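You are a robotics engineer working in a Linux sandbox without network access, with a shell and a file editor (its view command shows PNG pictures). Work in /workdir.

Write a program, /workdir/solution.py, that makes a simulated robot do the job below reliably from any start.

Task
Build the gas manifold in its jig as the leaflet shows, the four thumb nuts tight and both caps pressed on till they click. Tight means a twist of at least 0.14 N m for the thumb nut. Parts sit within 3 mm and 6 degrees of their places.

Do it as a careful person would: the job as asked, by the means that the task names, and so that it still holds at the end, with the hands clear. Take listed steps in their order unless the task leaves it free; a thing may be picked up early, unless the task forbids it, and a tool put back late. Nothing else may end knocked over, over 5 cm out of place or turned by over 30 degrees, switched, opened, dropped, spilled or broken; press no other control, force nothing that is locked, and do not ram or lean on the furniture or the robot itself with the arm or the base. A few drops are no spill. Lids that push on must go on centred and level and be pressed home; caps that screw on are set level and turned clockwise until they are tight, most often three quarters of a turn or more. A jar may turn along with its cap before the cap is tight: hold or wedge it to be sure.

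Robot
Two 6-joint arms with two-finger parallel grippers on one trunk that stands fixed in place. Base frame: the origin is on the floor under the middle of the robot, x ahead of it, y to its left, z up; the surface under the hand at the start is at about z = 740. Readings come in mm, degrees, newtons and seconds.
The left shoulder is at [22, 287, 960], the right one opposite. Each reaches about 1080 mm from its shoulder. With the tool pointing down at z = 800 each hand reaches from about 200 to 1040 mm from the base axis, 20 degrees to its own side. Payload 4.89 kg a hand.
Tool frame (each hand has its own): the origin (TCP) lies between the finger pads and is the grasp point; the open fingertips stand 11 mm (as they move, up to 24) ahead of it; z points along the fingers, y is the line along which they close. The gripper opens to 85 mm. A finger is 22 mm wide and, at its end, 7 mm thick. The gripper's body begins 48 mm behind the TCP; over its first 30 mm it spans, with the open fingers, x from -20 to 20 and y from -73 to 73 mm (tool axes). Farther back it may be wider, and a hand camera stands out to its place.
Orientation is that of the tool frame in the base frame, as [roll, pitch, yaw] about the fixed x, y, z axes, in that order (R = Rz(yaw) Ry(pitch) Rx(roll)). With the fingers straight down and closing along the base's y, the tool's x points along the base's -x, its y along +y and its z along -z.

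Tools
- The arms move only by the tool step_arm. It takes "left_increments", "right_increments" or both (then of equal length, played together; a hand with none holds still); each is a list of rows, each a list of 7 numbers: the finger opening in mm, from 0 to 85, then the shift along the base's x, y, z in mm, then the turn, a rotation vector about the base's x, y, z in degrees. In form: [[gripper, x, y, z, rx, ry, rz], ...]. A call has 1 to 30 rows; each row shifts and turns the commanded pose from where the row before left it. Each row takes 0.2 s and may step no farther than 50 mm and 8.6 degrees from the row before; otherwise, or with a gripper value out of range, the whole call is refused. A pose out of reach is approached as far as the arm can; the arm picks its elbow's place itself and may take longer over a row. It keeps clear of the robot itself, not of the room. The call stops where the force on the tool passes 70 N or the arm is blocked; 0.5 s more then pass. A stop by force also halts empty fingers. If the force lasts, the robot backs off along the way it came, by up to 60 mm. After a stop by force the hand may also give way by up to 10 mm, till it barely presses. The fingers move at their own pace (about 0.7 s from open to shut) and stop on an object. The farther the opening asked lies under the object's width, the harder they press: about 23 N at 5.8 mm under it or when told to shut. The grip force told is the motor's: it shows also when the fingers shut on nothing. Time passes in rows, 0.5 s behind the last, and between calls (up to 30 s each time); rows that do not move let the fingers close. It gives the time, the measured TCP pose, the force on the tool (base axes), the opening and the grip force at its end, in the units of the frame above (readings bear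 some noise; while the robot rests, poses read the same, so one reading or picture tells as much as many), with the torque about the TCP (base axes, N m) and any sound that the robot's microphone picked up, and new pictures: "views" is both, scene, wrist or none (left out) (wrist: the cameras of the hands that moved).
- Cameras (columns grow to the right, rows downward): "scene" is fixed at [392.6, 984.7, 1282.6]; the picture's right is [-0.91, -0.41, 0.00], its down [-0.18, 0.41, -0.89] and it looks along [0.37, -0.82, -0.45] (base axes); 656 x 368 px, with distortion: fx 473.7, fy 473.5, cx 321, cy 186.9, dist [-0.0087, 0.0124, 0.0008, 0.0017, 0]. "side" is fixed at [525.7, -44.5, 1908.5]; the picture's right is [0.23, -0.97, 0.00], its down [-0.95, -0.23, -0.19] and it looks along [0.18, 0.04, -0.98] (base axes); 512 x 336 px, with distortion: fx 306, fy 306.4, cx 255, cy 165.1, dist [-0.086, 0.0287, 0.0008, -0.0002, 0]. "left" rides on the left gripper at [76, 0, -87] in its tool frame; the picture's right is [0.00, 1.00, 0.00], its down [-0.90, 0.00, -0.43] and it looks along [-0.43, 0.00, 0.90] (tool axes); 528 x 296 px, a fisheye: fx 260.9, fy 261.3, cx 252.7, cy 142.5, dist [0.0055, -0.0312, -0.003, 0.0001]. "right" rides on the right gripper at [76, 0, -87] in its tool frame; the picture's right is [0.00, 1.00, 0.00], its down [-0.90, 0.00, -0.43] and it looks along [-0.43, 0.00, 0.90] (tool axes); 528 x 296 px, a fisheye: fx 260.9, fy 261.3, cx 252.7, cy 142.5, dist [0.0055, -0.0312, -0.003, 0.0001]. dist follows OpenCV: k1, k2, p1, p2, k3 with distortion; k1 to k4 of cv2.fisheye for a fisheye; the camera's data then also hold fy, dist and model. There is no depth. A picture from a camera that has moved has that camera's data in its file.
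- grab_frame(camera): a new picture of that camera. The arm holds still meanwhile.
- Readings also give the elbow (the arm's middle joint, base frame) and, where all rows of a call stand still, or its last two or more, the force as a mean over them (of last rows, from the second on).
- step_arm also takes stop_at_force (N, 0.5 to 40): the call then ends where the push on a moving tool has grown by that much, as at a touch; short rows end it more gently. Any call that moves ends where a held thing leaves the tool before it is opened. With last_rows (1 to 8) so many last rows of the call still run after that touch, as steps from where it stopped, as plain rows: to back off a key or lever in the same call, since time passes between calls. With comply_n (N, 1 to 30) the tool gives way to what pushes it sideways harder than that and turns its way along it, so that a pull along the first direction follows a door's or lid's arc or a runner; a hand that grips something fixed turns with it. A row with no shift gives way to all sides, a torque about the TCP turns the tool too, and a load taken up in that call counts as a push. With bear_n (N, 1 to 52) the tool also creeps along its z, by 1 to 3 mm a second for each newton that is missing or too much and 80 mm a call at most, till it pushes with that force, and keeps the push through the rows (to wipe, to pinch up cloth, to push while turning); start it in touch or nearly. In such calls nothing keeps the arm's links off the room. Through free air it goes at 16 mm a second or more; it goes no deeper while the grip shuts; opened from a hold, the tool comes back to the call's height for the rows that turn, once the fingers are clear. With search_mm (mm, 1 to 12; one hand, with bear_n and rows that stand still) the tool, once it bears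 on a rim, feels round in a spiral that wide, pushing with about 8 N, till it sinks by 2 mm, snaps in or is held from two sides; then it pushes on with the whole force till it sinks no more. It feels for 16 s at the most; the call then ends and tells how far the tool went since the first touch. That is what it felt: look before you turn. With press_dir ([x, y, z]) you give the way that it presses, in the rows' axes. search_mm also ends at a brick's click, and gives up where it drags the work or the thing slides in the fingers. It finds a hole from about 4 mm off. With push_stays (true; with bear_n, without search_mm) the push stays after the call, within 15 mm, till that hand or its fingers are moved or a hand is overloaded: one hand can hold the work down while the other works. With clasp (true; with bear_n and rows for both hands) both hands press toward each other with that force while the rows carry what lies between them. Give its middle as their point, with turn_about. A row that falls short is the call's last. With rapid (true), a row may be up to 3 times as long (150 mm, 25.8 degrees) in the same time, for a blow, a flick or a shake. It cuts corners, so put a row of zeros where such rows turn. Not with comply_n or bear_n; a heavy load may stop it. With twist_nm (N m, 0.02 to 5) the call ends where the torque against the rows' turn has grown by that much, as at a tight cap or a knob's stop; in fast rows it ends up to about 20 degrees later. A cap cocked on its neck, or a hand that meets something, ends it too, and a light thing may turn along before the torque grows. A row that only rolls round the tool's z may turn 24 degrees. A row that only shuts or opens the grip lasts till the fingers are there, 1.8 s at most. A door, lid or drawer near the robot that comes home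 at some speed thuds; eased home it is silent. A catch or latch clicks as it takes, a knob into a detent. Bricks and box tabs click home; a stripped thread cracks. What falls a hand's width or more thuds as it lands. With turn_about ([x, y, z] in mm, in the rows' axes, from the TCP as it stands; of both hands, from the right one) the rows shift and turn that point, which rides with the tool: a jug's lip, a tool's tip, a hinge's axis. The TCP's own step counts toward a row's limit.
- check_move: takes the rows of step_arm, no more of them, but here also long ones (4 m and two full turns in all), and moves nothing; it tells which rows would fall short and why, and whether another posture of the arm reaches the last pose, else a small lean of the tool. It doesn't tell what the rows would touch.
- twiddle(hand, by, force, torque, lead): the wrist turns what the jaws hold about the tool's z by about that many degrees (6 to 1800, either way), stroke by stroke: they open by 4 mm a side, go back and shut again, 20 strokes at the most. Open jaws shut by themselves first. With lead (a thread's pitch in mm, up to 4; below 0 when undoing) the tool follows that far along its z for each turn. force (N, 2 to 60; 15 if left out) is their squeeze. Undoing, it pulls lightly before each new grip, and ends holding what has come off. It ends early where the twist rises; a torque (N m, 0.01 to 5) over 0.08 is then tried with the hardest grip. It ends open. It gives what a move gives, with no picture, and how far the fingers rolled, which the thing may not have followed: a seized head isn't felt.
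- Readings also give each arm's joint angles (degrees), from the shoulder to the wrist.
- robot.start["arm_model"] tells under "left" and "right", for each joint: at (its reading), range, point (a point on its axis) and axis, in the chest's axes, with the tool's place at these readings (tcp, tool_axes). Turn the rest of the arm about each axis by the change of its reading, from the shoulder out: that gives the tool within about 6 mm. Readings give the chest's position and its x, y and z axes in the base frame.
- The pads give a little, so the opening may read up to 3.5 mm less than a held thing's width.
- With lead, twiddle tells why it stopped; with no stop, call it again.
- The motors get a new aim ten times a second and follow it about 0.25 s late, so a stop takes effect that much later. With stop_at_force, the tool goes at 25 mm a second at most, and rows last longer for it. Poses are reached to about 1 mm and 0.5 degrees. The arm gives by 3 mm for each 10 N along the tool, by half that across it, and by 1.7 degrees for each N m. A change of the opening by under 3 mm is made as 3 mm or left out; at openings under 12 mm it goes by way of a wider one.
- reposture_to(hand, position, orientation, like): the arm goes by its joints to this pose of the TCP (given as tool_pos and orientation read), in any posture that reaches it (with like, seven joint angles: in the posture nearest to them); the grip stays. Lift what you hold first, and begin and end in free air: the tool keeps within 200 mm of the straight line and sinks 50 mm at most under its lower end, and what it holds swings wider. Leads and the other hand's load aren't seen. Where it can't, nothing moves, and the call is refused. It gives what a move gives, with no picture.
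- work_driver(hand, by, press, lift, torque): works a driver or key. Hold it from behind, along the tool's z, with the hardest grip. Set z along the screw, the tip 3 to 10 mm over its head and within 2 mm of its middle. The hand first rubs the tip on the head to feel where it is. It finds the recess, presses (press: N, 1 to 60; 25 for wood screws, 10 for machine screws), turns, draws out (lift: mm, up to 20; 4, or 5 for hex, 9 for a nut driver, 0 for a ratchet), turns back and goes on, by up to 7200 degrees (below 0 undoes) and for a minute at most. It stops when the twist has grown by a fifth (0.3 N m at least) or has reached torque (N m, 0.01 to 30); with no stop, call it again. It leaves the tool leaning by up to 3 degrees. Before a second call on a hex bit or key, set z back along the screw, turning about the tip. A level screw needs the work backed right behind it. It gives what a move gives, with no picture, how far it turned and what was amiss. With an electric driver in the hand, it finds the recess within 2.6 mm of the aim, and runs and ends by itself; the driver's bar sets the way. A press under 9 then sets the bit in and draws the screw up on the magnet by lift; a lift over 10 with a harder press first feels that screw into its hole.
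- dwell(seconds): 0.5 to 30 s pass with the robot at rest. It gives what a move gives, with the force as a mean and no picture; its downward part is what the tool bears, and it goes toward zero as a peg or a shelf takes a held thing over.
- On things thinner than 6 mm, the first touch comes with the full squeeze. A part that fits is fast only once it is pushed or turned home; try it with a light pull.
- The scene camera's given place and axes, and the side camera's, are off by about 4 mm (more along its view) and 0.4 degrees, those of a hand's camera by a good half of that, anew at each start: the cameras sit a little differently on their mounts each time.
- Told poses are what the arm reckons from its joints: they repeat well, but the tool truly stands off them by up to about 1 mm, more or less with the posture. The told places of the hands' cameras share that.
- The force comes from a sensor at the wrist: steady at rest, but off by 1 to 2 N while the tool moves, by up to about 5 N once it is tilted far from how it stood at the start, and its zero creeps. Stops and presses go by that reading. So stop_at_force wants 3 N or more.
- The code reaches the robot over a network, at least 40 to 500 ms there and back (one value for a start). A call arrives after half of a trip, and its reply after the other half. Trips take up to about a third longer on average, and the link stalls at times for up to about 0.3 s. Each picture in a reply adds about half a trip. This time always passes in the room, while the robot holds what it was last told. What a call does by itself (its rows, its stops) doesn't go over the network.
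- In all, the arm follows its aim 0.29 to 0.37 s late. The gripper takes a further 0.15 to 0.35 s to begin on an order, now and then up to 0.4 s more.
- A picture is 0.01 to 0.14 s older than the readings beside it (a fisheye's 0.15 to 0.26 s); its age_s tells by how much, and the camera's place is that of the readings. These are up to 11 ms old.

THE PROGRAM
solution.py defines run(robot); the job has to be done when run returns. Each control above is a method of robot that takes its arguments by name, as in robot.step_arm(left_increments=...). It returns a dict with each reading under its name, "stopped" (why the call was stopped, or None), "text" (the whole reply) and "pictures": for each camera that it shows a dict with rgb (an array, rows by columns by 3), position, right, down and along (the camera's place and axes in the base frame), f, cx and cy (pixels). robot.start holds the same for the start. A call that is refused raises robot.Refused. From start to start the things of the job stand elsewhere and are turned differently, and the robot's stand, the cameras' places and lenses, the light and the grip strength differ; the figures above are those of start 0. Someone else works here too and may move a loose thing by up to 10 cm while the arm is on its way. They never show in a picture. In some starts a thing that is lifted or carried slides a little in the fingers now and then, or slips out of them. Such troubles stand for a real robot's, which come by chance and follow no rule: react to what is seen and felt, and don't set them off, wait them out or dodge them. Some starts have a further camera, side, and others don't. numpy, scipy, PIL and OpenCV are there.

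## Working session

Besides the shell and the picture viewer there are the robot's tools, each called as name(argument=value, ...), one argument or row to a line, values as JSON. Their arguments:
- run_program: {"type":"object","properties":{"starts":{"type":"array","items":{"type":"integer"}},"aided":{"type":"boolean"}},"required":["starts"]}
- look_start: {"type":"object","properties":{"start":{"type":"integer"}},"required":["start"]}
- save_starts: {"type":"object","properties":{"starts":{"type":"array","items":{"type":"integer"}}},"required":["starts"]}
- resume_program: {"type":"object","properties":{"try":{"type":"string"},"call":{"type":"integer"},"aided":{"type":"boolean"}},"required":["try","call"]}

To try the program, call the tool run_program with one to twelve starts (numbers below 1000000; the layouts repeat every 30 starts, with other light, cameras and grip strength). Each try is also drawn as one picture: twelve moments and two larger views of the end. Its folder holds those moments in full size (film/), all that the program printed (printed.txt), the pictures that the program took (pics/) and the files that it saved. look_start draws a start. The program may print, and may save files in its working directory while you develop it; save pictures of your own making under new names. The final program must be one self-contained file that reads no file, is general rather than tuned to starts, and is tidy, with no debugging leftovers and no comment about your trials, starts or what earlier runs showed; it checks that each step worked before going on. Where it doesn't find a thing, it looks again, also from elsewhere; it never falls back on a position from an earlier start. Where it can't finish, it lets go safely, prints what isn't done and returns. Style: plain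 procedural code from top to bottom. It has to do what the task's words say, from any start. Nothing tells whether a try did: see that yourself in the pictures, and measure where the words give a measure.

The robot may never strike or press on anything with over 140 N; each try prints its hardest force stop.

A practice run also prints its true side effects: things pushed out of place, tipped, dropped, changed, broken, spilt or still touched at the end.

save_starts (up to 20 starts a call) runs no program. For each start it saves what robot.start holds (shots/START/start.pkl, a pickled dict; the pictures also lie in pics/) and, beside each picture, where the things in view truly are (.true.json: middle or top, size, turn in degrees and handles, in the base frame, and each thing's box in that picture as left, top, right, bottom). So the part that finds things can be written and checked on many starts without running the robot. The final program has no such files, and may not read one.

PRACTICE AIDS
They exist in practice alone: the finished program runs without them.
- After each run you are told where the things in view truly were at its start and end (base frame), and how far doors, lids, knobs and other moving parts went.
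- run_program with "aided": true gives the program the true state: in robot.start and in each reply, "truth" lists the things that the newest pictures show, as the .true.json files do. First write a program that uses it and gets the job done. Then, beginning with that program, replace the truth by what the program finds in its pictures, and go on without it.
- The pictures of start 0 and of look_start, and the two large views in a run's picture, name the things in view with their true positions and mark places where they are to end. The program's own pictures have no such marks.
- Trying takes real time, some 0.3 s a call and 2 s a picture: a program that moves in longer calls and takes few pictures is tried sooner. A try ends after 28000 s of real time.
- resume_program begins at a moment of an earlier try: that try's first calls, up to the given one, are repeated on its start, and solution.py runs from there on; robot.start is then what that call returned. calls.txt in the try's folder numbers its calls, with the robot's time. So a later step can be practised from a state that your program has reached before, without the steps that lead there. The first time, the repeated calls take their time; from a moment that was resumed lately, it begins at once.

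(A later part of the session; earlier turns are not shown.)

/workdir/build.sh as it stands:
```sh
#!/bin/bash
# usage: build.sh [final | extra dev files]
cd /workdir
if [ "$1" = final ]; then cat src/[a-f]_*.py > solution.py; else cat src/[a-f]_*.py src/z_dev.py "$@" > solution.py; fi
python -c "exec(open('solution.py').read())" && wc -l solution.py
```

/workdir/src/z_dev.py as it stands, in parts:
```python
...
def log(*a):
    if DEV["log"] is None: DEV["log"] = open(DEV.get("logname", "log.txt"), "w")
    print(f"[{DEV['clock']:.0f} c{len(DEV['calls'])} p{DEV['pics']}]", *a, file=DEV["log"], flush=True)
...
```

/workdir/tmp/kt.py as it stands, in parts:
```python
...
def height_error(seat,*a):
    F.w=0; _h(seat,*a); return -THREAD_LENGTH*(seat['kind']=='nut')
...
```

```bash
cd /workdir; cat src/f_job.py src/z_dev.py
```

```text
# ---------------------------------------------------------------- keeping track of the parts

def loose(kind=None):
    return [thing for thing in world["things"] if thing["seat"] is None and kind in (None, thing["kind"])
            and not any(thing is arm["load"] for arm in world["arms"])]


def others(thing):
    return [other for other in world["things"] if other is not thing]


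def forget(thing):
    world["things"], world["lost_at"] = others(thing), thing["pose"][:3, 3]
    if thing["seat"]:
        thing["seat"]["thing"] = None


def on_jig(thing):
    middle = apply(inverse(world["jig"]) @ thing["pose"], PARTS[thing["kind"]]["body"]["middle"])
    return abs(middle[0]) < 65 and -222 < middle[1] < 197


def just_seen(thing):
    return thing["found_with"] is world["last_view"]


def look(arm):
    view = make_view(arm, world["robot"].grab_frame(camera=arm["name"])["pictures"][arm["name"]])
    if "tray" in world:
        mark_parts(view)
    world["last_view"] = view
    return view


def views_from(arm, tools):
    use(arm)["grip"] = 85
    views = []
    for tool in tools:
        travel(arm, tool)
        views.append(look(arm))
    return views


def survey(attempt):
    """Pictures of the whole table; each further attempt takes them from other places."""
    views, shift = [], 45 * np.array([np.sin(2.2 * attempt), np.sin(1.3 * attempt), -(attempt % 2)])
    for arm, ys in zip(world["arms"], ((140, 350, 560), (-70, -250, -430))):
        places = [(690, y, 980) for y in ys] + [(850, y, 980) for y in ys[::-1]]
        views += views_from(arm, [hand_at(place + shift, 20 * np.sin(3 * attempt)) for place in places])
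    return views


def update(views):
    """Forgets the loose parts that these views should show but don't, and adds what is new."""
    for thing in loose():
        mask_things(views, others(thing), PARTS[thing["kind"]]["paint"])
        near = [view for view in best_views(views, thing["pose"][:3, 3]) if pixel_size(view, thing["pose"][:3, 3]) < 2]
        score, shown = overlap(thing["kind"], thing["pose"], near) if near else (1, 0)
        if shown > 0.6 and score < 0.4:
            forget(thing)
    find_things(views)


def look_round(point):
    """Three pictures from different sides of a point."""
    arm = world["arms"][int(point[1] < 0)]
    heading = np.degrees(np.arctan2(*posture(arm, hand_at(point))[3][1::-1]))
    tools = [hand_at((*point[:2], TABLE + 150), heading + yaw) for yaw in (-100, 0, 100)]
    tools.sort(key=lambda tool: abs(posture(arm, tool)[1] - np.sign(posture(arm, arm["tool"])[1] + 0.1) * 180))
    update(views_from(arm, tools))
    for thing in filter(just_seen, loose()):
        thing["checked"] = True


def search(kind):
    """Looks for a part that is missing or can't be had: where it was, at doubtful parts, all over the table."""
    doubtful = [thing for thing in loose() if not thing.get("checked") and (thing["kind"] == kind or (
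        PARTS[thing["kind"]]["paint"] == PARTS[kind]["paint"] and (thing["score"] < 0.72 or surplus(thing["kind"]) > 0)))]
    if kind != "pipe" and (world["lost_at"] is not None or doubtful):
        if world["lost_at"] is None:
            forget(min(doubtful, key=lambda thing: thing["score"]))
        look_round(world["lost_at"])
    else:
        world["surveys"] += 1
        views = survey(world["surveys"])
        for thing in loose():
            forget(thing)
        find_things(views)
    world["lost_at"] = None


def get_bearings():
    """Finds the jig, calibrates both cameras on it, and finds all else on the table."""
    views = []
    for attempt in range(3):
        views += survey(attempt)
        if find_jig(views):
            break
    else:
        raise RuntimeError("the jig wasn't found")
    for arm in world["arms"][::-1]:
        place = apply(world["jig"], (-30, 130 * arm["side"] - 20, 140))
        views += views_from(arm, [hand_at(place, yaw * arm["side"], pitch)
                                  for yaw, pitch in ((90, -30), (0, 30), (-110, 0), (0, 0), (110, 0))])
    calibrate(views)
    for attempt in range(3, 6):
        if map_table(views):
            break
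        views += survey(attempt)
    else:
        raise RuntimeError("the tray or the leaflet wasn't found")
    for view in views:
        mark_parts(view)
    find_things(views)
    world["last_view"] = None


def jig_in(view):
    """The jig's pose as this one view has it, which takes out the arm's error in this posture."""
    mask_things([view], world["things"])
    return fit(JIG, world["jig"], [view], (1.5, 1.5, 1, 0, 0, 0.1), (3, 2, 1.2, 0.8))


# ---------------------------------------------------------------- handling the parts

def inspect(plan):
    """Looks at the plan's thing from two places over it, and works out anew what it is and how it lies."""
    arm, thing = use(plan["arm"]), plan["thing"]
    aside = plan["pick"][:3, 1] * (1, 1, 0)
    aside *= -np.sign(aside @ posture(arm, plan["pick"])[3] + 1e-6)
    arm["grip"], views = WIDE_OPEN, []
    for shift in (85 * UP + 55 * aside, 38 * UP):
        travel(arm, shifted(plan["pick"], shift))
        views.append(look(arm))
    forget(thing)
    if thing["kind"] == "pipe":
        mask_things(views, world["things"])
        thing = best_fit([(0, "pipe", thing["pose"])], views, (8, 5, 3, 1.5))
        world["things"] += [thing] if thing["score"] > 0.55 else []
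    update(views)


def grasp(plan):
    """Takes the thing, and notes how it sits in the hand once the pads have centred it."""
    arm, thing, grip = plan["arm"], plan["thing"], plan["grip"]
    set_grip(arm, grip["width"] + GAP)
    left = descend(arm, plan["pick"], 10.0, 0.0, 6.0)
    if left < 3:
        set_grip(arm, 0)
    if left >= 3 or not -4 < arm["opening"] - grip["width"] < 2.5:
        world["missed"].append(plan["pick"])
        set_grip(arm, grip["width"] + GAP)
        raise RuntimeError(f"the fingers didn't get hold of the {thing['kind']}")
    hold = inverse(arm["tool"]) @ plan["start"]
    centre = apply(hold, grip["centre"])
    hold = turned_about(hold, swing(hold[:3, :3] @ grip["tool"][:3, 1], Y), centre)
    arm.update(load=thing, hold=shifted(hold, -centre * Y), width=grip["width"])


def let_go(arm):
    """Opens the fingers a little, and draws them up off the part."""
    thing, arm["load"] = arm["load"], None
    set_grip(arm, arm["width"] + GAP)
    way = unit(UP - arm["tool"][:3, 1] * arm["tool"][2, 1])
    move(arm, tools_at(within_reach(arm, attitude(shifted(arm["tool"], 30 * way))[None]))[0])
    return thing


def put_down(plan):
    arm = plan["arm"]
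    goal = plan["goal"] @ plan["turn"] @ inverse(arm["hold"])
    travel(arm, goal)
    descend(arm, goal, 6.0, 6.0)
    let_go(arm)["pose"] = plan["lying"]


def set_aside(arm, seat):
    """Puts the load down on the table, to take it afresh."""
    thing = arm["load"]
    its = PARTS[thing["kind"]]
    costs = np.full((len(its["turns"]), len(its["grips"])), np.inf)
    costs[0, np.abs(its["tools"] - inverse(arm["hold"])).sum((1, 2)).argmin()] = 0
    plan = plan_relay(thing, seat, [(arm, costs)], obstacles(thing))
    if plan:
        put_down(plan)
    else:
        feel(arm, (TABLE - arm["tool"][2, 3]) * UP)
        forget(let_go(arm))


def insert(plan, seat):
    """Feels the load into its seat and lets go of it there."""
    arm, its = plan["arm"], PARTS[seat["kind"]]
    snapped = False
    for search_width in (3, 5):
        goal = plan["goal"] @ plan["turn"] @ inverse(arm["hold"])
        travel(arm, shifted(goal, (its["entry"] + 8) * UP))
        view = look(arm)
        jig = jig_in(view)
        check_hold(arm, view)
        goal = seat_pose(seat, jig) @ plan["turn"] @ inverse(arm["hold"])
        left = descend(arm, goal, its["entry"] + 3, 2.0)
        if left > its["drop"] + 1 or seat["kind"] not in ("valve", "seal", "pipe", "saddle"):
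            snapped = press(arm, its["push"], search_width)
            left = arm["tool"][2, 3] - goal[2, 3]
        if snapped or -5 < left < its["drop"] + 2.5:
            break
        move(arm, shifted(arm["tool"], (its["entry"] + 8 - left) * UP))
    else:
        raise RuntimeError(f"the {seat['kind']} didn't go into its seat")
    seat.update(thing=let_go(arm), snapped=snapped)
    seat["thing"].update(seat=seat, pose=seat_pose(seat, world["jig"]))
    return arm


def check_hold(arm, view):
    pass


def shows_seated(arm, seat):
    """Whether a picture shows the seat's part in its place. A valve's place in its pocket is noted."""
    its, thing = PARTS[seat["kind"]], seat["thing"]
    arm["grip"] = WIDE_OPEN
    travel(arm, shifted(arm["tool"], 15 * UP))
    view = look(arm)
    jig = jig_in(view)
    mask_things([view], others(thing), its["paint"])
    meant = seat_pose(seat, jig)
    seen = fit(its["body"], meant, [view], (2, 2, 0.2, 0.3, 0.3, 1.5), (4, 2.5, 1.5, 1), its["paint"])
    error = inverse(meant) @ seen
    score = overlap(seat["kind"], seen, [view])[0]
    if seat["kind"] == "valve":
        seat["shift"] = np.clip(error[:3, 3], -0.6, 0.6) * (1, 1, 0)
    return score > 0.6 and np.linalg.norm(error[:3, 3]) < 2.2 and np.linalg.norm(turn_vector(error[:3, :3])) < 4


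def height_error(seat, point, force=5.0):
    """Touches a point of the seat's part with the shut fingers. Gives how much too high it stands."""
    arm, goal = plan_tool(PROBE, seat_pose(seat, world["jig"]) @ pose(point), drop=1.5)
    arm["grip"] = 0
    travel(arm, shifted(goal, 14 * UP))
    goal = shifted(goal, (jig_in(look(arm)) - world["jig"])[:3, 3])
    left = descend(arm, goal, 6.0, 4.0, force)
    move(arm, shifted(arm["tool"], 12 * UP))
    return left


def tighten(seat):
    """Screws a nut down till the twist rises to the torque."""
    arm, goal = plan_tool(TWIST, seat_pose(seat, world["jig"]), seat["thing"])
    arm["grip"] = 22 + GAP + 2
    travel(arm, shifted(goal, 20 * UP))
    goal = shifted(goal, (jig_in(look(arm)) - world["jig"])[:3, 3])
    if descend(arm, goal, 12.0, 0.0, 6.0) > 3:
        return False
    turned, stops = 0.0, 0
    while stops < 2 and turned < 360 * (THREAD_LENGTH / THREAD_LEAD + 3):
        settle(arm, shifted(goal, -min(turned / 360 * THREAD_LEAD, THREAD_LENGTH) * UP))
        reply = read(world["robot"].twiddle(hand=arm["name"], by=720, lead=THREAD_LEAD, torque=TIGHT))
        turned += abs(reply["fingers rolled"])
        stops = stops + 1 if "torque" in (reply["stopped"] or "") else 0
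    move(arm, shifted(arm["tool"], 25 * UP))
    return stops == 2


def finish(arm, seat):
    """Does what is left to do once a part is in its seat, and tells whether all is well."""
    kind = seat["kind"]
    if kind in ("valve", "seal"):
        return shows_seated(arm, seat)
    if kind == "pipe":
        return all(abs(height_error(seat, (0, y, 23), 8.0)) < 2.5 for y in (75, -75))
    if kind == "saddle":
        return abs(height_error(seat, (0, 0, 23), 8.0)) < 2.3
    if kind == "nut":
        return tighten(seat) and abs(height_error(seat, (0, 0, 35)) + THREAD_LENGTH) < 2.3
    top = (0, 0, PARTS[kind]["body"]["skin"][:, 2].max())
    return abs(height_error(seat, top, 5.0 if seat["snapped"] else 30.0)) < 2.3


def advance(seat):
    """Makes one move towards filling the seat."""
    plan = plan_for(seat)
    if not plan:
        return search(seat["kind"])
    arm, thing = plan["arm"], plan["thing"]
    if not (just_seen(thing) and world["last_view"]["arm"] is arm
            and distance(plan["pick"][:2, 3], arm["tool"][:2, 3]) < 25
            and np.linalg.norm(turn_vector(plan["pick"][:3, :3] @ arm["tool"][:3, :3].T)) < 25):
        return inspect(plan)
    world["last_view"] = None
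    grasp(plan)
    if "lying" in plan:
        return put_down(plan)
    if not finish(insert(plan, seat), seat):
        forget(seat["thing"])
        raise RuntimeError(f"the {seat['kind']} doesn't sit right")
    seat["done"] = True
    print(f"{seat['kind']} at {seat['place'][1]:.0f} mm: done")


def recover(seat):
    """After a mishap: puts down what the hands hold, and lifts them clear."""
    for arm in world["arms"]:
        if arm["load"]:
            set_aside(arm, seat)
        if arm["tool"][2, 3] < TABLE + 120:
            move(arm, tools_at(within_reach(arm, attitude(shifted(arm["tool"], 30 * UP))[None]))[0])


def run(robot):
    world.clear()
    world.update(robot=robot, things=[], seats=make_seats(), missed=[], lost_at=None, last_view=None, surveys=0,
                 chest=np.array(robot.start["chest position"], float), fixed=np.full(MAP_SIZE, TABLE, np.float32),
                 arms=[{"name": name, "side": side, "offset": np.zeros(3), "mount": np.eye(4), "table": None,
                        "grip": 85, "load": None} for name, side in (("left", 1), ("right", -1))])
    read(robot.start)
    get_bearings()
    for seat in world["seats"]:
        troubled = False
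        for _ in range(30):
            try:
                if troubled:
                    recover(seat)
                troubled = False
                advance(seat)
            except (RuntimeError, robot.Refused) as trouble:
                print(trouble)
                troubled = True
            if seat["done"]:
                break
        else:
            break
    for arm in world["arms"]:
        park(arm)
    print("not done:", [seat["kind"] for seat in world["seats"] if not seat["done"]])


# ---------------------------------------------------------------- DEV ONLY
import pickle, time, traceback
np.set_printoptions(precision=1, suppress=True, linewidth=200)
DEV = {"calls": [], "clock": 0, "truth": [], "pics": 0, "log": None}
NAME={'manifold pipe':'pipe','stud valve':'valve','spigot seal':'seal','pipe saddle':'saddle','thumb nut':'nut','test point cap':'test point cap','inlet dust cap':'inlet cap'}
def log(*a):
    if DEV["log"] is None: DEV["log"] = open(DEV.get("logname", "log.txt"), "w")
    print(f"[{DEV['clock']:.0f} c{len(DEV['calls'])} p{DEV['pics']}]", *a, file=DEV["log"], flush=True)
class Rec:
    def __init__(s, robot):
        s.r = robot; s.start = robot.start; s.Refused = robot.Refused
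        s.f = None if DEV.get("replay") else open("rec.pkl", "wb")
        if s.f: pickle.dump({k: v for k, v in robot.start.items() if k != "pictures"}, s.f)
    def __getattr__(s, name):
        def call(**k):
            r = getattr(s.r, name)(**k)
            DEV["calls"].append(name); DEV["clock"] = r.get("clock", DEV["clock"])
            if name == "grab_frame": DEV["pics"] += 1; DEV["truth"] = r.get("truth") or []
            if s.f:
                q = {a: b for a, b in r.items() if a not in ("text", "pictures", "truth") or (a == "truth" and name == "grab_frame")}
                q["pictures"] = {c: dict(p, rgb=cv2.imencode(".png", p["rgb"])[1]) for c, p in (r.get("pictures") or {}).items()}
                pickle.dump((name, k, q), s.f); s.f.flush()
            if name == "twiddle" or "bear_n" in k or (r.get("stopped") and "changed by as much" not in r["stopped"]) or r.get("heard"):
                log("   ", name, (r.get("stopped") or "")[:75], {a: b for a, b in r.items() if a in ("heard", "fingers rolled") or "went since" in a})
            return r
        return call
def bbc(kind, where):
    s = PARTS[kind]["body"]["skin"]; return apply(where, (s.min(0) + s.max(0)) / 2)
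def vs(thing, where=None):
    where = thing["pose"] if where is None else where
    c = bbc(thing["kind"], where); t = f"{thing['kind']} {c.round()} tilt {angle(where[:3, 2], UP):.0f} s{thing['score']:.2f}"
    T = [u for u in DEV["truth"] if NAME.get(u["name"]) == thing["kind"]]
    if T:
        u = min(T, key=lambda u: distance(u["centre"], c))
        if distance(u["centre"], c) < 35: t += f" true-est {u['centre'] - c} tilt {u['tilt']}"
    return t
def wrap(name, before=None, after=None):
    f = globals()[name]
    def g(*a, **k):
        if before: before(*a, **k)
        r = f(*a, **k)
        if after: after(r, *a, **k)
        return r
    globals()[name] = g
def hand(arm, tool):
    a = attitude(tool); return f"{arm['name'][0]} {a[:3].round()} tilt {angle(tool[:3,2],-UP):.0f} cam {tool[2,0]*-1:.1f} yaw {a[5]:.0f}"
def _plan(p, seat):
    if not p: return log("plan: none for", seat["kind"], [vs(t) for t in loose(seat["kind"])])
    log("plan", "relay" if "lying" in p else "direct", f"{p['cost']:.1f}", vs(p["thing"]), "|", hand(p["arm"], p["pick"]), "->", hand(p["arm"], p["goal"] @ p["turn"] @ p["grip"]["tool"]))
wrap("plan_for", after=_plan)
def _found(r, views):
    for t in world["things"]:
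        if not t.get("logged"):
            t["logged"] = 1
            if len(views) < 20 or t["score"] < 0.7: log("  found", vs(t), f"shown {t['shown']:.2f}")
    if len(views) > 5: log("things", len(world["things"]), sorted(t["kind"] for t in world["things"]) == sorted(s["kind"] for s in world["seats"]))
wrap("find_things", after=_found)
wrap("calibrate", after=lambda r, v: log("jig", world["jig"][:3, 3], [(a["mount"][:3, 3], a["offset"]) for a in world["arms"]]))
wrap("descend", after=lambda r, arm, goal, *a, **k: log(f"  descend left {r:.1f} lateral", (arm["tool"] - goal)[:2, 3]))
wrap("grasp", after=lambda r, p: log(f"  grasp opening {p['arm']['opening']:.1f}"))
wrap("jig_in", after=lambda r, v: DEV.update(jig=(r - world["jig"])[:3, 3]))
def _hold(r, arm, view):
    t = arm["load"]; its = PARTS[t["kind"]]
    mask_things([view], others(t), its["paint"])
    w = fit(its["body"], t["pose"], [view], (2, .1, 2, .1, 5, .1), (4, 2.5, 1.5, 1), its["paint"], axes=arm["tool"][:3, :3])
    e = inverse(arm["tool"]) @ w; m = its["body"]["middle"]
    log("  hover jig", DEV["jig"], vs(t), "| fit", apply(e, m) - apply(arm["hold"], m), turn_vector(e[:3, :3] @ arm["hold"][:3, :3].T), np.array(overlap(t["kind"], w, [view]))*10)
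wrap("check_hold", after=_hold)
wrap("shows_seated", after=lambda r, arm, seat: log("  seated", r, seat["shift"], vs(seat["thing"])))
wrap("search", before=lambda k: log("search", k, world["lost_at"]))
_print = print
def print(*a, **k):
    if "file" in k: return _print(*a, **k)
    log("##", *a)
    if not str(a[0]).endswith("done"): _print(f"{DEV['clock']:.0f}", str(a)[:150])
_run = run
def run(robot):
    t = time.time()
    try: _run(Rec(robot))
    except Exception: log(traceback.format_exc()); _print(traceback.format_exc()[-600:])
    _print(f"sim {DEV['clock']:.0f} s, real {time.time() - t:.0f} s, cpu {time.process_time():.0f}, pics {DEV['pics']}")
```

```bash
cd /workdir; cat > src/y_notight.py <<'EOF'

_finish0 = finish
def finish(arm, seat):
    if seat["kind"] == "nut":
        log("  nut height", height_error(seat, (0, 0, 35)))
        return True
    return _finish0(arm, seat)
EOF
./build.sh src/y_notight.py; cat tmp/kt.py; cat tmp/show.py
```

```text
1616 solution.py
import sys,os
exec(open('vt.py').read().split("if __name__")[0])
class Fake:
    class Refused(Exception): pass
    def __init__(s): s.p={'left':hand_at((520,520,1000)),'right':hand_at((520,-520,1000))}; s.o={'left':85,'right':85}; s.t=0; s.w=0; s.low=99; s.spare=99; s.roll=0
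    def rep(s,**k):
        r={'stopped':None,**k}
        for a in world['arms']:
            n=a['name']; r[n+'_tool_pos']=s.p[n][:3,3]-a['offset']; r[n+'_orientation']=Rotation.from_matrix(s.p[n][:3,:3]).as_euler('xyz',degrees=True); r[n+'_opening']=s.o[n]
        return r
    def step_arm(s,**k):
        n='left' if 'left_increments' in k else 'right'; rows=np.array(k[n+'_increments']); a=world['arms'][n=='right']
        assert 1<=len(rows)<=30 and np.linalg.norm(rows[:,1:4],axis=1).max()<=50 and np.linalg.norm(rows[:,4:],axis=1).max()<=8.6,rows
        for w in rows:
            q=posture(a,s.p[n])[1]
            s.p[n]=pose(s.p[n][:3,3]+w[1:4],turn(w[4:])@s.p[n][:3,:3]); sp,ro=posture(a,s.p[n])[:2]; s.spare=min(s.spare,sp); s.roll=max(s.roll,abs(ro)); assert abs(ro-q)<30
        s.o[n]=max(rows[-1,0],s.w if rows[-1,0]==0 else 0); s.t+=.2*len(rows)+.75
        if 'bear_n' in k: s.t+=5
        return s.rep()
    def twiddle(s,**k): return s.rep(**{'stopped':'torque','fingers rolled':720})
def hand(arm, tool):
    a = attitude(tool); return f"{arm['name'][0]} t{angle(tool[:3,2],-UP):.0f} y{a[5]:.0f}"
def look(arm):
    F.t+=.5; v={'arm':arm}; world['last_view']=v; return v
def inspect(plan):
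    arm=use(plan['arm']); arm['grip']=WIDE_OPEN; N['inspect']+=1
    for h in(85,38): travel(arm,shifted(plan['pick'],h*UP)); v=look(arm)
    plan['thing']['found_with']=v
jig_in=lambda v:world['jig']
shows_seated=lambda a,s:True
_g=grasp
def grasp(p):
    F.w=p['grip']['width']; _g(p); N['grasp']+=1
    if 'lying' in p or p['cost']>4 or V: print('    ','relay' if 'lying' in p else 'direct',p['thing']['kind'],bbc(p['thing']['kind'],p['start']).round(),f"{p['cost']:.1f}",hand(p['arm'],p['pick']),'->',p['goal'][:3,3].round(),hand(p['arm'],p['goal']@p['turn']@p['grip']['tool']))
_h=height_error
def height_error(seat,*a):
    F.w=0; _h(seat,*a); return -THREAD_LENGTH*(seat['kind']=='nut')
def search(kind): raise KeyError(kind)
_print=print
def print(*a,**k):
    if not str(a[0]).endswith('done'): _print(*a,**k)
def setup(i):
    f=f'w{i}.pkl'
    if not os.path.exists(f):
        S,C,T=load(i); find_jig(S); calibrate(S+C); map_table(S+C)
        for v in S+C: mark_parts(v)
        find_things(S+C)
        for t in world['things']: t['found_with']={}
        pickle.dump(world,open(f,'wb'))
    world.clear(); world.update(pickle.load(open(f,'rb'))); world.update(seats=make_seats(),missed=[],lost_at=None,last_view=None,chest=np.array([0,0,960.]))
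def play(seats):
    global F,N
    F=world['robot']=Fake(); read(F.rep()); N={'inspect':0,'grasp':0}; t=time.time()
    for seat in seats:
        try:
            for k in range(12):
                advance(seat)
                if seat['done']: break
            else: print('   LOOP',seat['kind'])
        except (KeyError,RuntimeError) as e: print('   FAIL',seat['kind'],seat['place'],repr(e),[bbc(t['kind'],t['pose']).round() for t in loose(seat['kind'])])
    print(f'  {N} sim {F.t:.0f} cpu {time.time()-t:.0f} spare {F.spare:.1f} roll {F.roll:.0f}',flush=True)
V=os.environ.get('V')
if __name__=='__main__':
  for i in map(int,sys.argv[1:]):
    setup(i); print(i,world['jig'][:2,3].round()); play(world['seats'])
import sys,pickle,cv2,numpy as np
def load(f):
    if f.endswith('.pkl'): return pickle.load(open(f,'rb'))['pic']['rgb'][:,:,::-1]
    return cv2.imread(f)
def sheet(files,out='/workdir/tmp/a.png',cols=2,s=1.4,flip=False,crop=None):
    ims=[]
    for f in files:
        im=load(f) if isinstance(f,str) else f
        if crop: im=im[crop[1]:crop[3],crop[0]:crop[2]]
        if flip: im=im[::-1,::-1]
        ims.append(cv2.resize(np.ascontiguousarray(im),None,fx=s,fy=s,interpolation=cv2.INTER_CUBIC))
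    H=max(i.shape[0] for i in ims);W=max(i.shape[1] for i in ims)
    ims=[cv2.copyMakeBorder(i,0,H-i.shape[0],0,W-i.shape[1],cv2.BORDER_CONSTANT) for i in ims]
    while len(ims)%cols: ims.append(ims[0]*0)
    cv2.imwrite(out,np.vstack([np.hstack(ims[i:i+cols]) for i in range(0,len(ims),cols)]))
```

run_program(
  starts=[6,9,18,28],
  aided=true,
)

```text
start 6: the program ran to its end; ended at 2359 s after 1130 calls; force stops 0; side effects: none; picture: runs/014_start6/film.png
truly, at the start (base frame, mm): manifold pipe middle [979.0, 354.0, 773.0], turned 177.0 degrees; stud valve middle [705.0, 433.0, 760.0], turned -173.0 degrees; spigot seal middle [814.0, -215.0, 764.0], turned -90.0 degrees; pipe saddle middle [694.0, -36.0, 752.0], turned -159.0 degrees; stud valve middle [672.0, 148.0, 760.0], turned 143.0 degrees; spigot seal middle [814.0, -255.0, 764.0], turned -90.0 degrees; pipe saddle middle [809.0, -434.0, 752.0], turned -92.0 degrees; stud valve middle [887.0, 500.0, 760.0], turned -15.0 degrees; spigot seal middle [814.0, -295.0, 764.0], turned -90.0 degrees; pipe saddle middle [673.0, -211.0, 752.0], turned 153.0 degrees; stud valve middle [948.0, 176.0, 760.0], turned 83.0 degrees; spigot seal middle [814.0, -335.0, 764.0], turned -90.0 degrees; pipe saddle middle [725.0, -279.0, 752.0], turned -51.0 degrees; thumb nut middle [926.0, 8.0, 749.0], turned 30.0 degrees; thumb nut middle [913.0, -416.0, 749.0], turned -86.0 degrees; thumb nut middle [685.0, -118.0, 749.0], turned 54.0 degrees
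truly, at the end (base frame, mm): manifold pipe middle [805.0, 48.0, 807.0], turned -90.0 degrees; stud valve middle [798.0, 99.0, 772.0], turned -90.0 degrees; pipe saddle middle [805.0, 174.0, 790.0], turned -90.0 degrees; stud valve middle [798.0, 24.0, 772.0], turned -90.0 degrees; pipe saddle middle [805.0, 24.0, 790.0], turned -90.0 degrees; stud valve middle [798.0, 174.0, 772.0], turned -90.0 degrees; pipe saddle middle [805.0, 99.0, 790.0], turned 90.0 degrees; stud valve middle [798.0, -51.0, 772.0], turned -90.0 degrees; pipe saddle middle [805.0, -51.0, 790.0], turned -90.0 degrees; thumb nut middle [825.0, 24.0, 802.0], turned 140.0 degrees; thumb nut middle [825.0, 99.0, 802.0], turned -109.0 degrees; thumb nut middle [825.0, 174.0, 802.0], turned 71.0 degrees; thumb nut middle [825.0, -51.0, 802.0], turned 97.0 degrees; inlet dust cap middle [806.0, -136.0, 836.0], turned -33.0 degrees; test point cap middle [805.0, 206.0, 813.0], turned 129.0 degrees
510 (RuntimeError("the pipe didn't go into its seat"),)
626 (RuntimeError("the pipe doesn't sit right"),)
1700 (RuntimeError("the saddle didn't go into its seat"),)
2359 ('not done:', [])
sim 2359 s, real 3791 s, cpu 734, pics 265

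start 9: the program ran to its end; ended at 1205 s after 690 calls; force stops 0; side effects: none; picture: runs/014_start9/film.png
truly, at the start (base frame, mm): manifold pipe middle [912.0, 170.0, 773.0], turned -89.0 degrees; stud valve middle [720.0, 528.0, 760.0], turned -167.0 degrees; spigot seal middle [814.0, -115.0, 764.0], turned -90.0 degrees; pipe saddle middle [681.0, 7.0, 752.0], turned 116.0 degrees; stud valve middle [793.0, 441.0, 760.0], turned -6.0 degrees; spigot seal middle [814.0, -155.0, 764.0], turned -90.0 degrees; pipe saddle middle [964.0, -178.0, 752.0], turned -120.0 degrees; stud valve middle [960.0, 550.0, 760.0], turned -132.0 degrees; spigot seal middle [814.0, -195.0, 764.0], turned -90.0 degrees; pipe saddle middle [978.0, -102.0, 752.0], turned -87.0 degrees; stud valve middle [682.0, 316.0, 760.0], turned -174.0 degrees; spigot seal middle [814.0, -235.0, 764.0], turned -90.0 degrees; pipe saddle middle [705.0, -113.0, 752.0], turned 75.0 degrees; thumb nut middle [1003.0, 45.0, 749.0], turned 34.0 degrees; thumb nut middle [982.0, -17.0, 749.0], turned -35.0 degrees; thumb nut middle [851.0, -158.0, 757.0], turned 101.0 degrees
truly, at the end (base frame, mm): manifold pipe middle [805.0, 149.0, 807.0], turned -90.0 degrees; stud valve middle [798.0, 125.0, 772.0], turned -90.0 degrees; spigot seal middle [805.0, 274.0, 780.0], turned -46.0 degrees; pipe saddle middle [805.0, 200.0, 790.0], turned 90.0 degrees; stud valve middle [798.0, 275.0, 772.0], turned -90.0 degrees; pipe saddle middle [805.0, 125.0, 790.0], turned -90.0 degrees; stud valve middle [797.0, 50.0, 772.0], turned -90.0 degrees; pipe saddle middle [805.0, 50.0, 790.0], turned -90.0 degrees; stud valve middle [798.0, 200.0, 772.0], turned -90.0 degrees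; pipe saddle middle [805.0, 275.0, 790.0], turned 90.0 degrees; thumb nut middle [825.0, 274.0, 802.0], turned 95.0 degrees; thumb nut middle [824.0, 49.0, 802.0], turned 104.0 degrees; thumb nut middle [825.0, 199.0, 802.0], turned -153.0 degrees; thumb nut middle [825.0, 124.0, 802.0], turned -117.0 degrees; inlet dust cap middle [804.0, -34.0, 837.0], turned 27.0 degrees; test point cap middle [806.0, 308.0, 813.0], turned -3.0 degrees
999 (RuntimeError("the fingers didn't get hold of the nut"),)
1205 ('not done:', [])
sim 1205 s, real 1885 s, cpu 43, pics 105

start 18: the program ran to its end; ended at 1561 s after 775 calls; force stops 0; side effects: none; picture: runs/014_start18/film.png
truly, at the start (base frame, mm): manifold pipe middle [939.0, 15.0, 773.0], turned -91.0 degrees; stud valve middle [908.0, 254.0, 760.0], turned -81.0 degrees; spigot seal middle [814.0, -265.0, 764.0], turned -90.0 degrees; pipe saddle middle [706.0, -264.0, 752.0], turned -68.0 degrees; stud valve middle [730.0, 325.0, 760.0], turned -41.0 degrees; spigot seal middle [814.0, -305.0, 764.0], turned -90.0 degrees; pipe saddle middle [1002.0, -402.0, 752.0], turned -73.0 degrees; stud valve middle [912.0, 441.0, 760.0], turned 88.0 degrees; spigot seal middle [814.0, -345.0, 764.0], turned -90.0 degrees; pipe saddle middle [883.0, -484.0, 752.0], turned -116.0 degrees; stud valve middle [676.0, 66.0, 760.0], turned 56.0 degrees; spigot seal middle [814.0, -385.0, 764.0], turned -90.0 degrees; pipe saddle middle [657.0, -325.0, 752.0], turned 132.0 degrees; thumb nut middle [693.0, -96.0, 749.0], turned -155.0 degrees; thumb nut middle [720.0, -197.0, 751.0], turned 108.0 degrees; thumb nut middle [689.0, -465.0, 749.0], turned -156.0 degrees
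truly, at the end (base frame, mm): manifold pipe middle [805.0, -2.0, 807.0], turned -90.0 degrees; stud valve middle [798.0, 124.0, 772.0], turned -90.0 degrees; pipe saddle middle [806.0, 50.0, 790.0], turned -90.0 degrees; stud valve middle [798.0, 49.0, 772.0], turned -90.0 degrees; pipe saddle middle [805.0, -100.0, 790.0], turned -90.0 degrees; stud valve middle [797.0, -101.0, 772.0], turned -90.0 degrees; pipe saddle middle [806.0, 124.0, 790.0], turned -90.0 degrees; stud valve middle [798.0, -26.0, 772.0], turned -90.0 degrees; spigot seal middle [804.0, -100.0, 780.0], turned -54.0 degrees; pipe saddle middle [805.0, -25.0, 790.0], turned 90.0 degrees; thumb nut middle [825.0, 124.0, 802.0], turned 176.0 degrees; thumb nut middle [825.0, 49.0, 802.0], turned 72.0 degrees; thumb nut middle [824.0, -101.0, 802.0], turned -95.0 degrees; thumb nut middle [825.0, -26.0, 802.0], turned 160.0 degrees; inlet dust cap middle [805.0, -186.0, 837.0], turned 2.0 degrees; test point cap middle [805.0, 157.0, 813.0], turned -107.0 degrees
736 (RuntimeError("the saddle didn't go into its seat"),)
931 (RuntimeError("the saddle didn't go into its seat"),)
1025 (RuntimeError("the saddle didn't go into its seat"),)
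1127 (RuntimeError('the nut slipped out of the fingers'),)
1561 ('not done:', [])
sim 1561 s, real 2466 s, cpu 49, pics 116

start 28: the program ran to its end; ended at 2430 s after 1420 calls; force stops 0; side effects: none; picture: runs/014_start28/film.png
truly, at the start (base frame, mm): manifold pipe middle [941.0, 212.0, 773.0], turned -89.0 degrees; stud valve middle [679.0, 336.0, 760.0], turned 177.0 degrees; spigot seal middle [814.0, -65.0, 764.0], turned -90.0 degrees; pipe saddle middle [874.0, -266.0, 752.0], turned -161.0 degrees; stud valve middle [698.0, 474.0, 760.0], turned 136.0 degrees; spigot seal middle [814.0, -105.0, 764.0], turned -90.0 degrees; pipe saddle middle [722.0, -144.0, 752.0], turned -41.0 degrees; stud valve middle [1070.0, 459.0, 760.0], turned 97.0 degrees; spigot seal middle [814.0, -145.0, 764.0], turned -90.0 degrees; pipe saddle middle [762.0, -310.0, 752.0], turned 155.0 degrees; stud valve middle [777.0, 637.0, 760.0], turned 129.0 degrees; spigot seal middle [814.0, -185.0, 764.0], turned -90.0 degrees; pipe saddle middle [1039.0, -122.0, 752.0], turned 134.0 degrees; thumb nut middle [955.0, -18.0, 749.0], turned -8.0 degrees; thumb nut middle [652.0, -227.0, 749.0], turned -122.0 degrees; thumb nut middle [742.0, -50.0, 749.0], turned 109.0 degrees
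truly, at the end (base frame, mm): manifold pipe middle [805.0, 198.0, 807.0], turned -90.0 degrees; stud valve middle [798.0, 324.0, 772.0], turned -90.0 degrees; pipe saddle middle [805.0, 175.0, 790.0], turned -90.0 degrees; stud valve middle [798.0, 249.0, 772.0], turned -90.0 degrees; pipe saddle middle [806.0, 324.0, 790.0], turned -90.0 degrees; stud valve middle [798.0, 99.0, 772.0], turned -90.0 degrees; pipe saddle middle [805.0, 249.0, 790.0], turned 89.0 degrees; stud valve middle [798.0, 174.0, 772.0], turned -90.0 degrees; pipe saddle middle [805.0, 100.0, 790.0], turned 90.0 degrees; thumb nut middle [825.0, 99.0, 802.0], turned -110.0 degrees; thumb nut middle [825.0, 249.0, 802.0], turned -115.0 degrees; thumb nut middle [825.0, 174.0, 802.0], turned 93.0 degrees; thumb nut middle [825.0, 324.0, 802.0], turned 25.0 degrees; inlet dust cap middle [805.0, 14.0, 836.0], turned -162.0 degrees; test point cap middle [806.0, 356.0, 813.0], turned -127.0 degrees
1238 (RuntimeError("the inlet cap doesn't sit right"),)
2430 ('not done:', ['inlet cap'])
sim 2430 s, real 3490 s, cpu 198, pics 430
```

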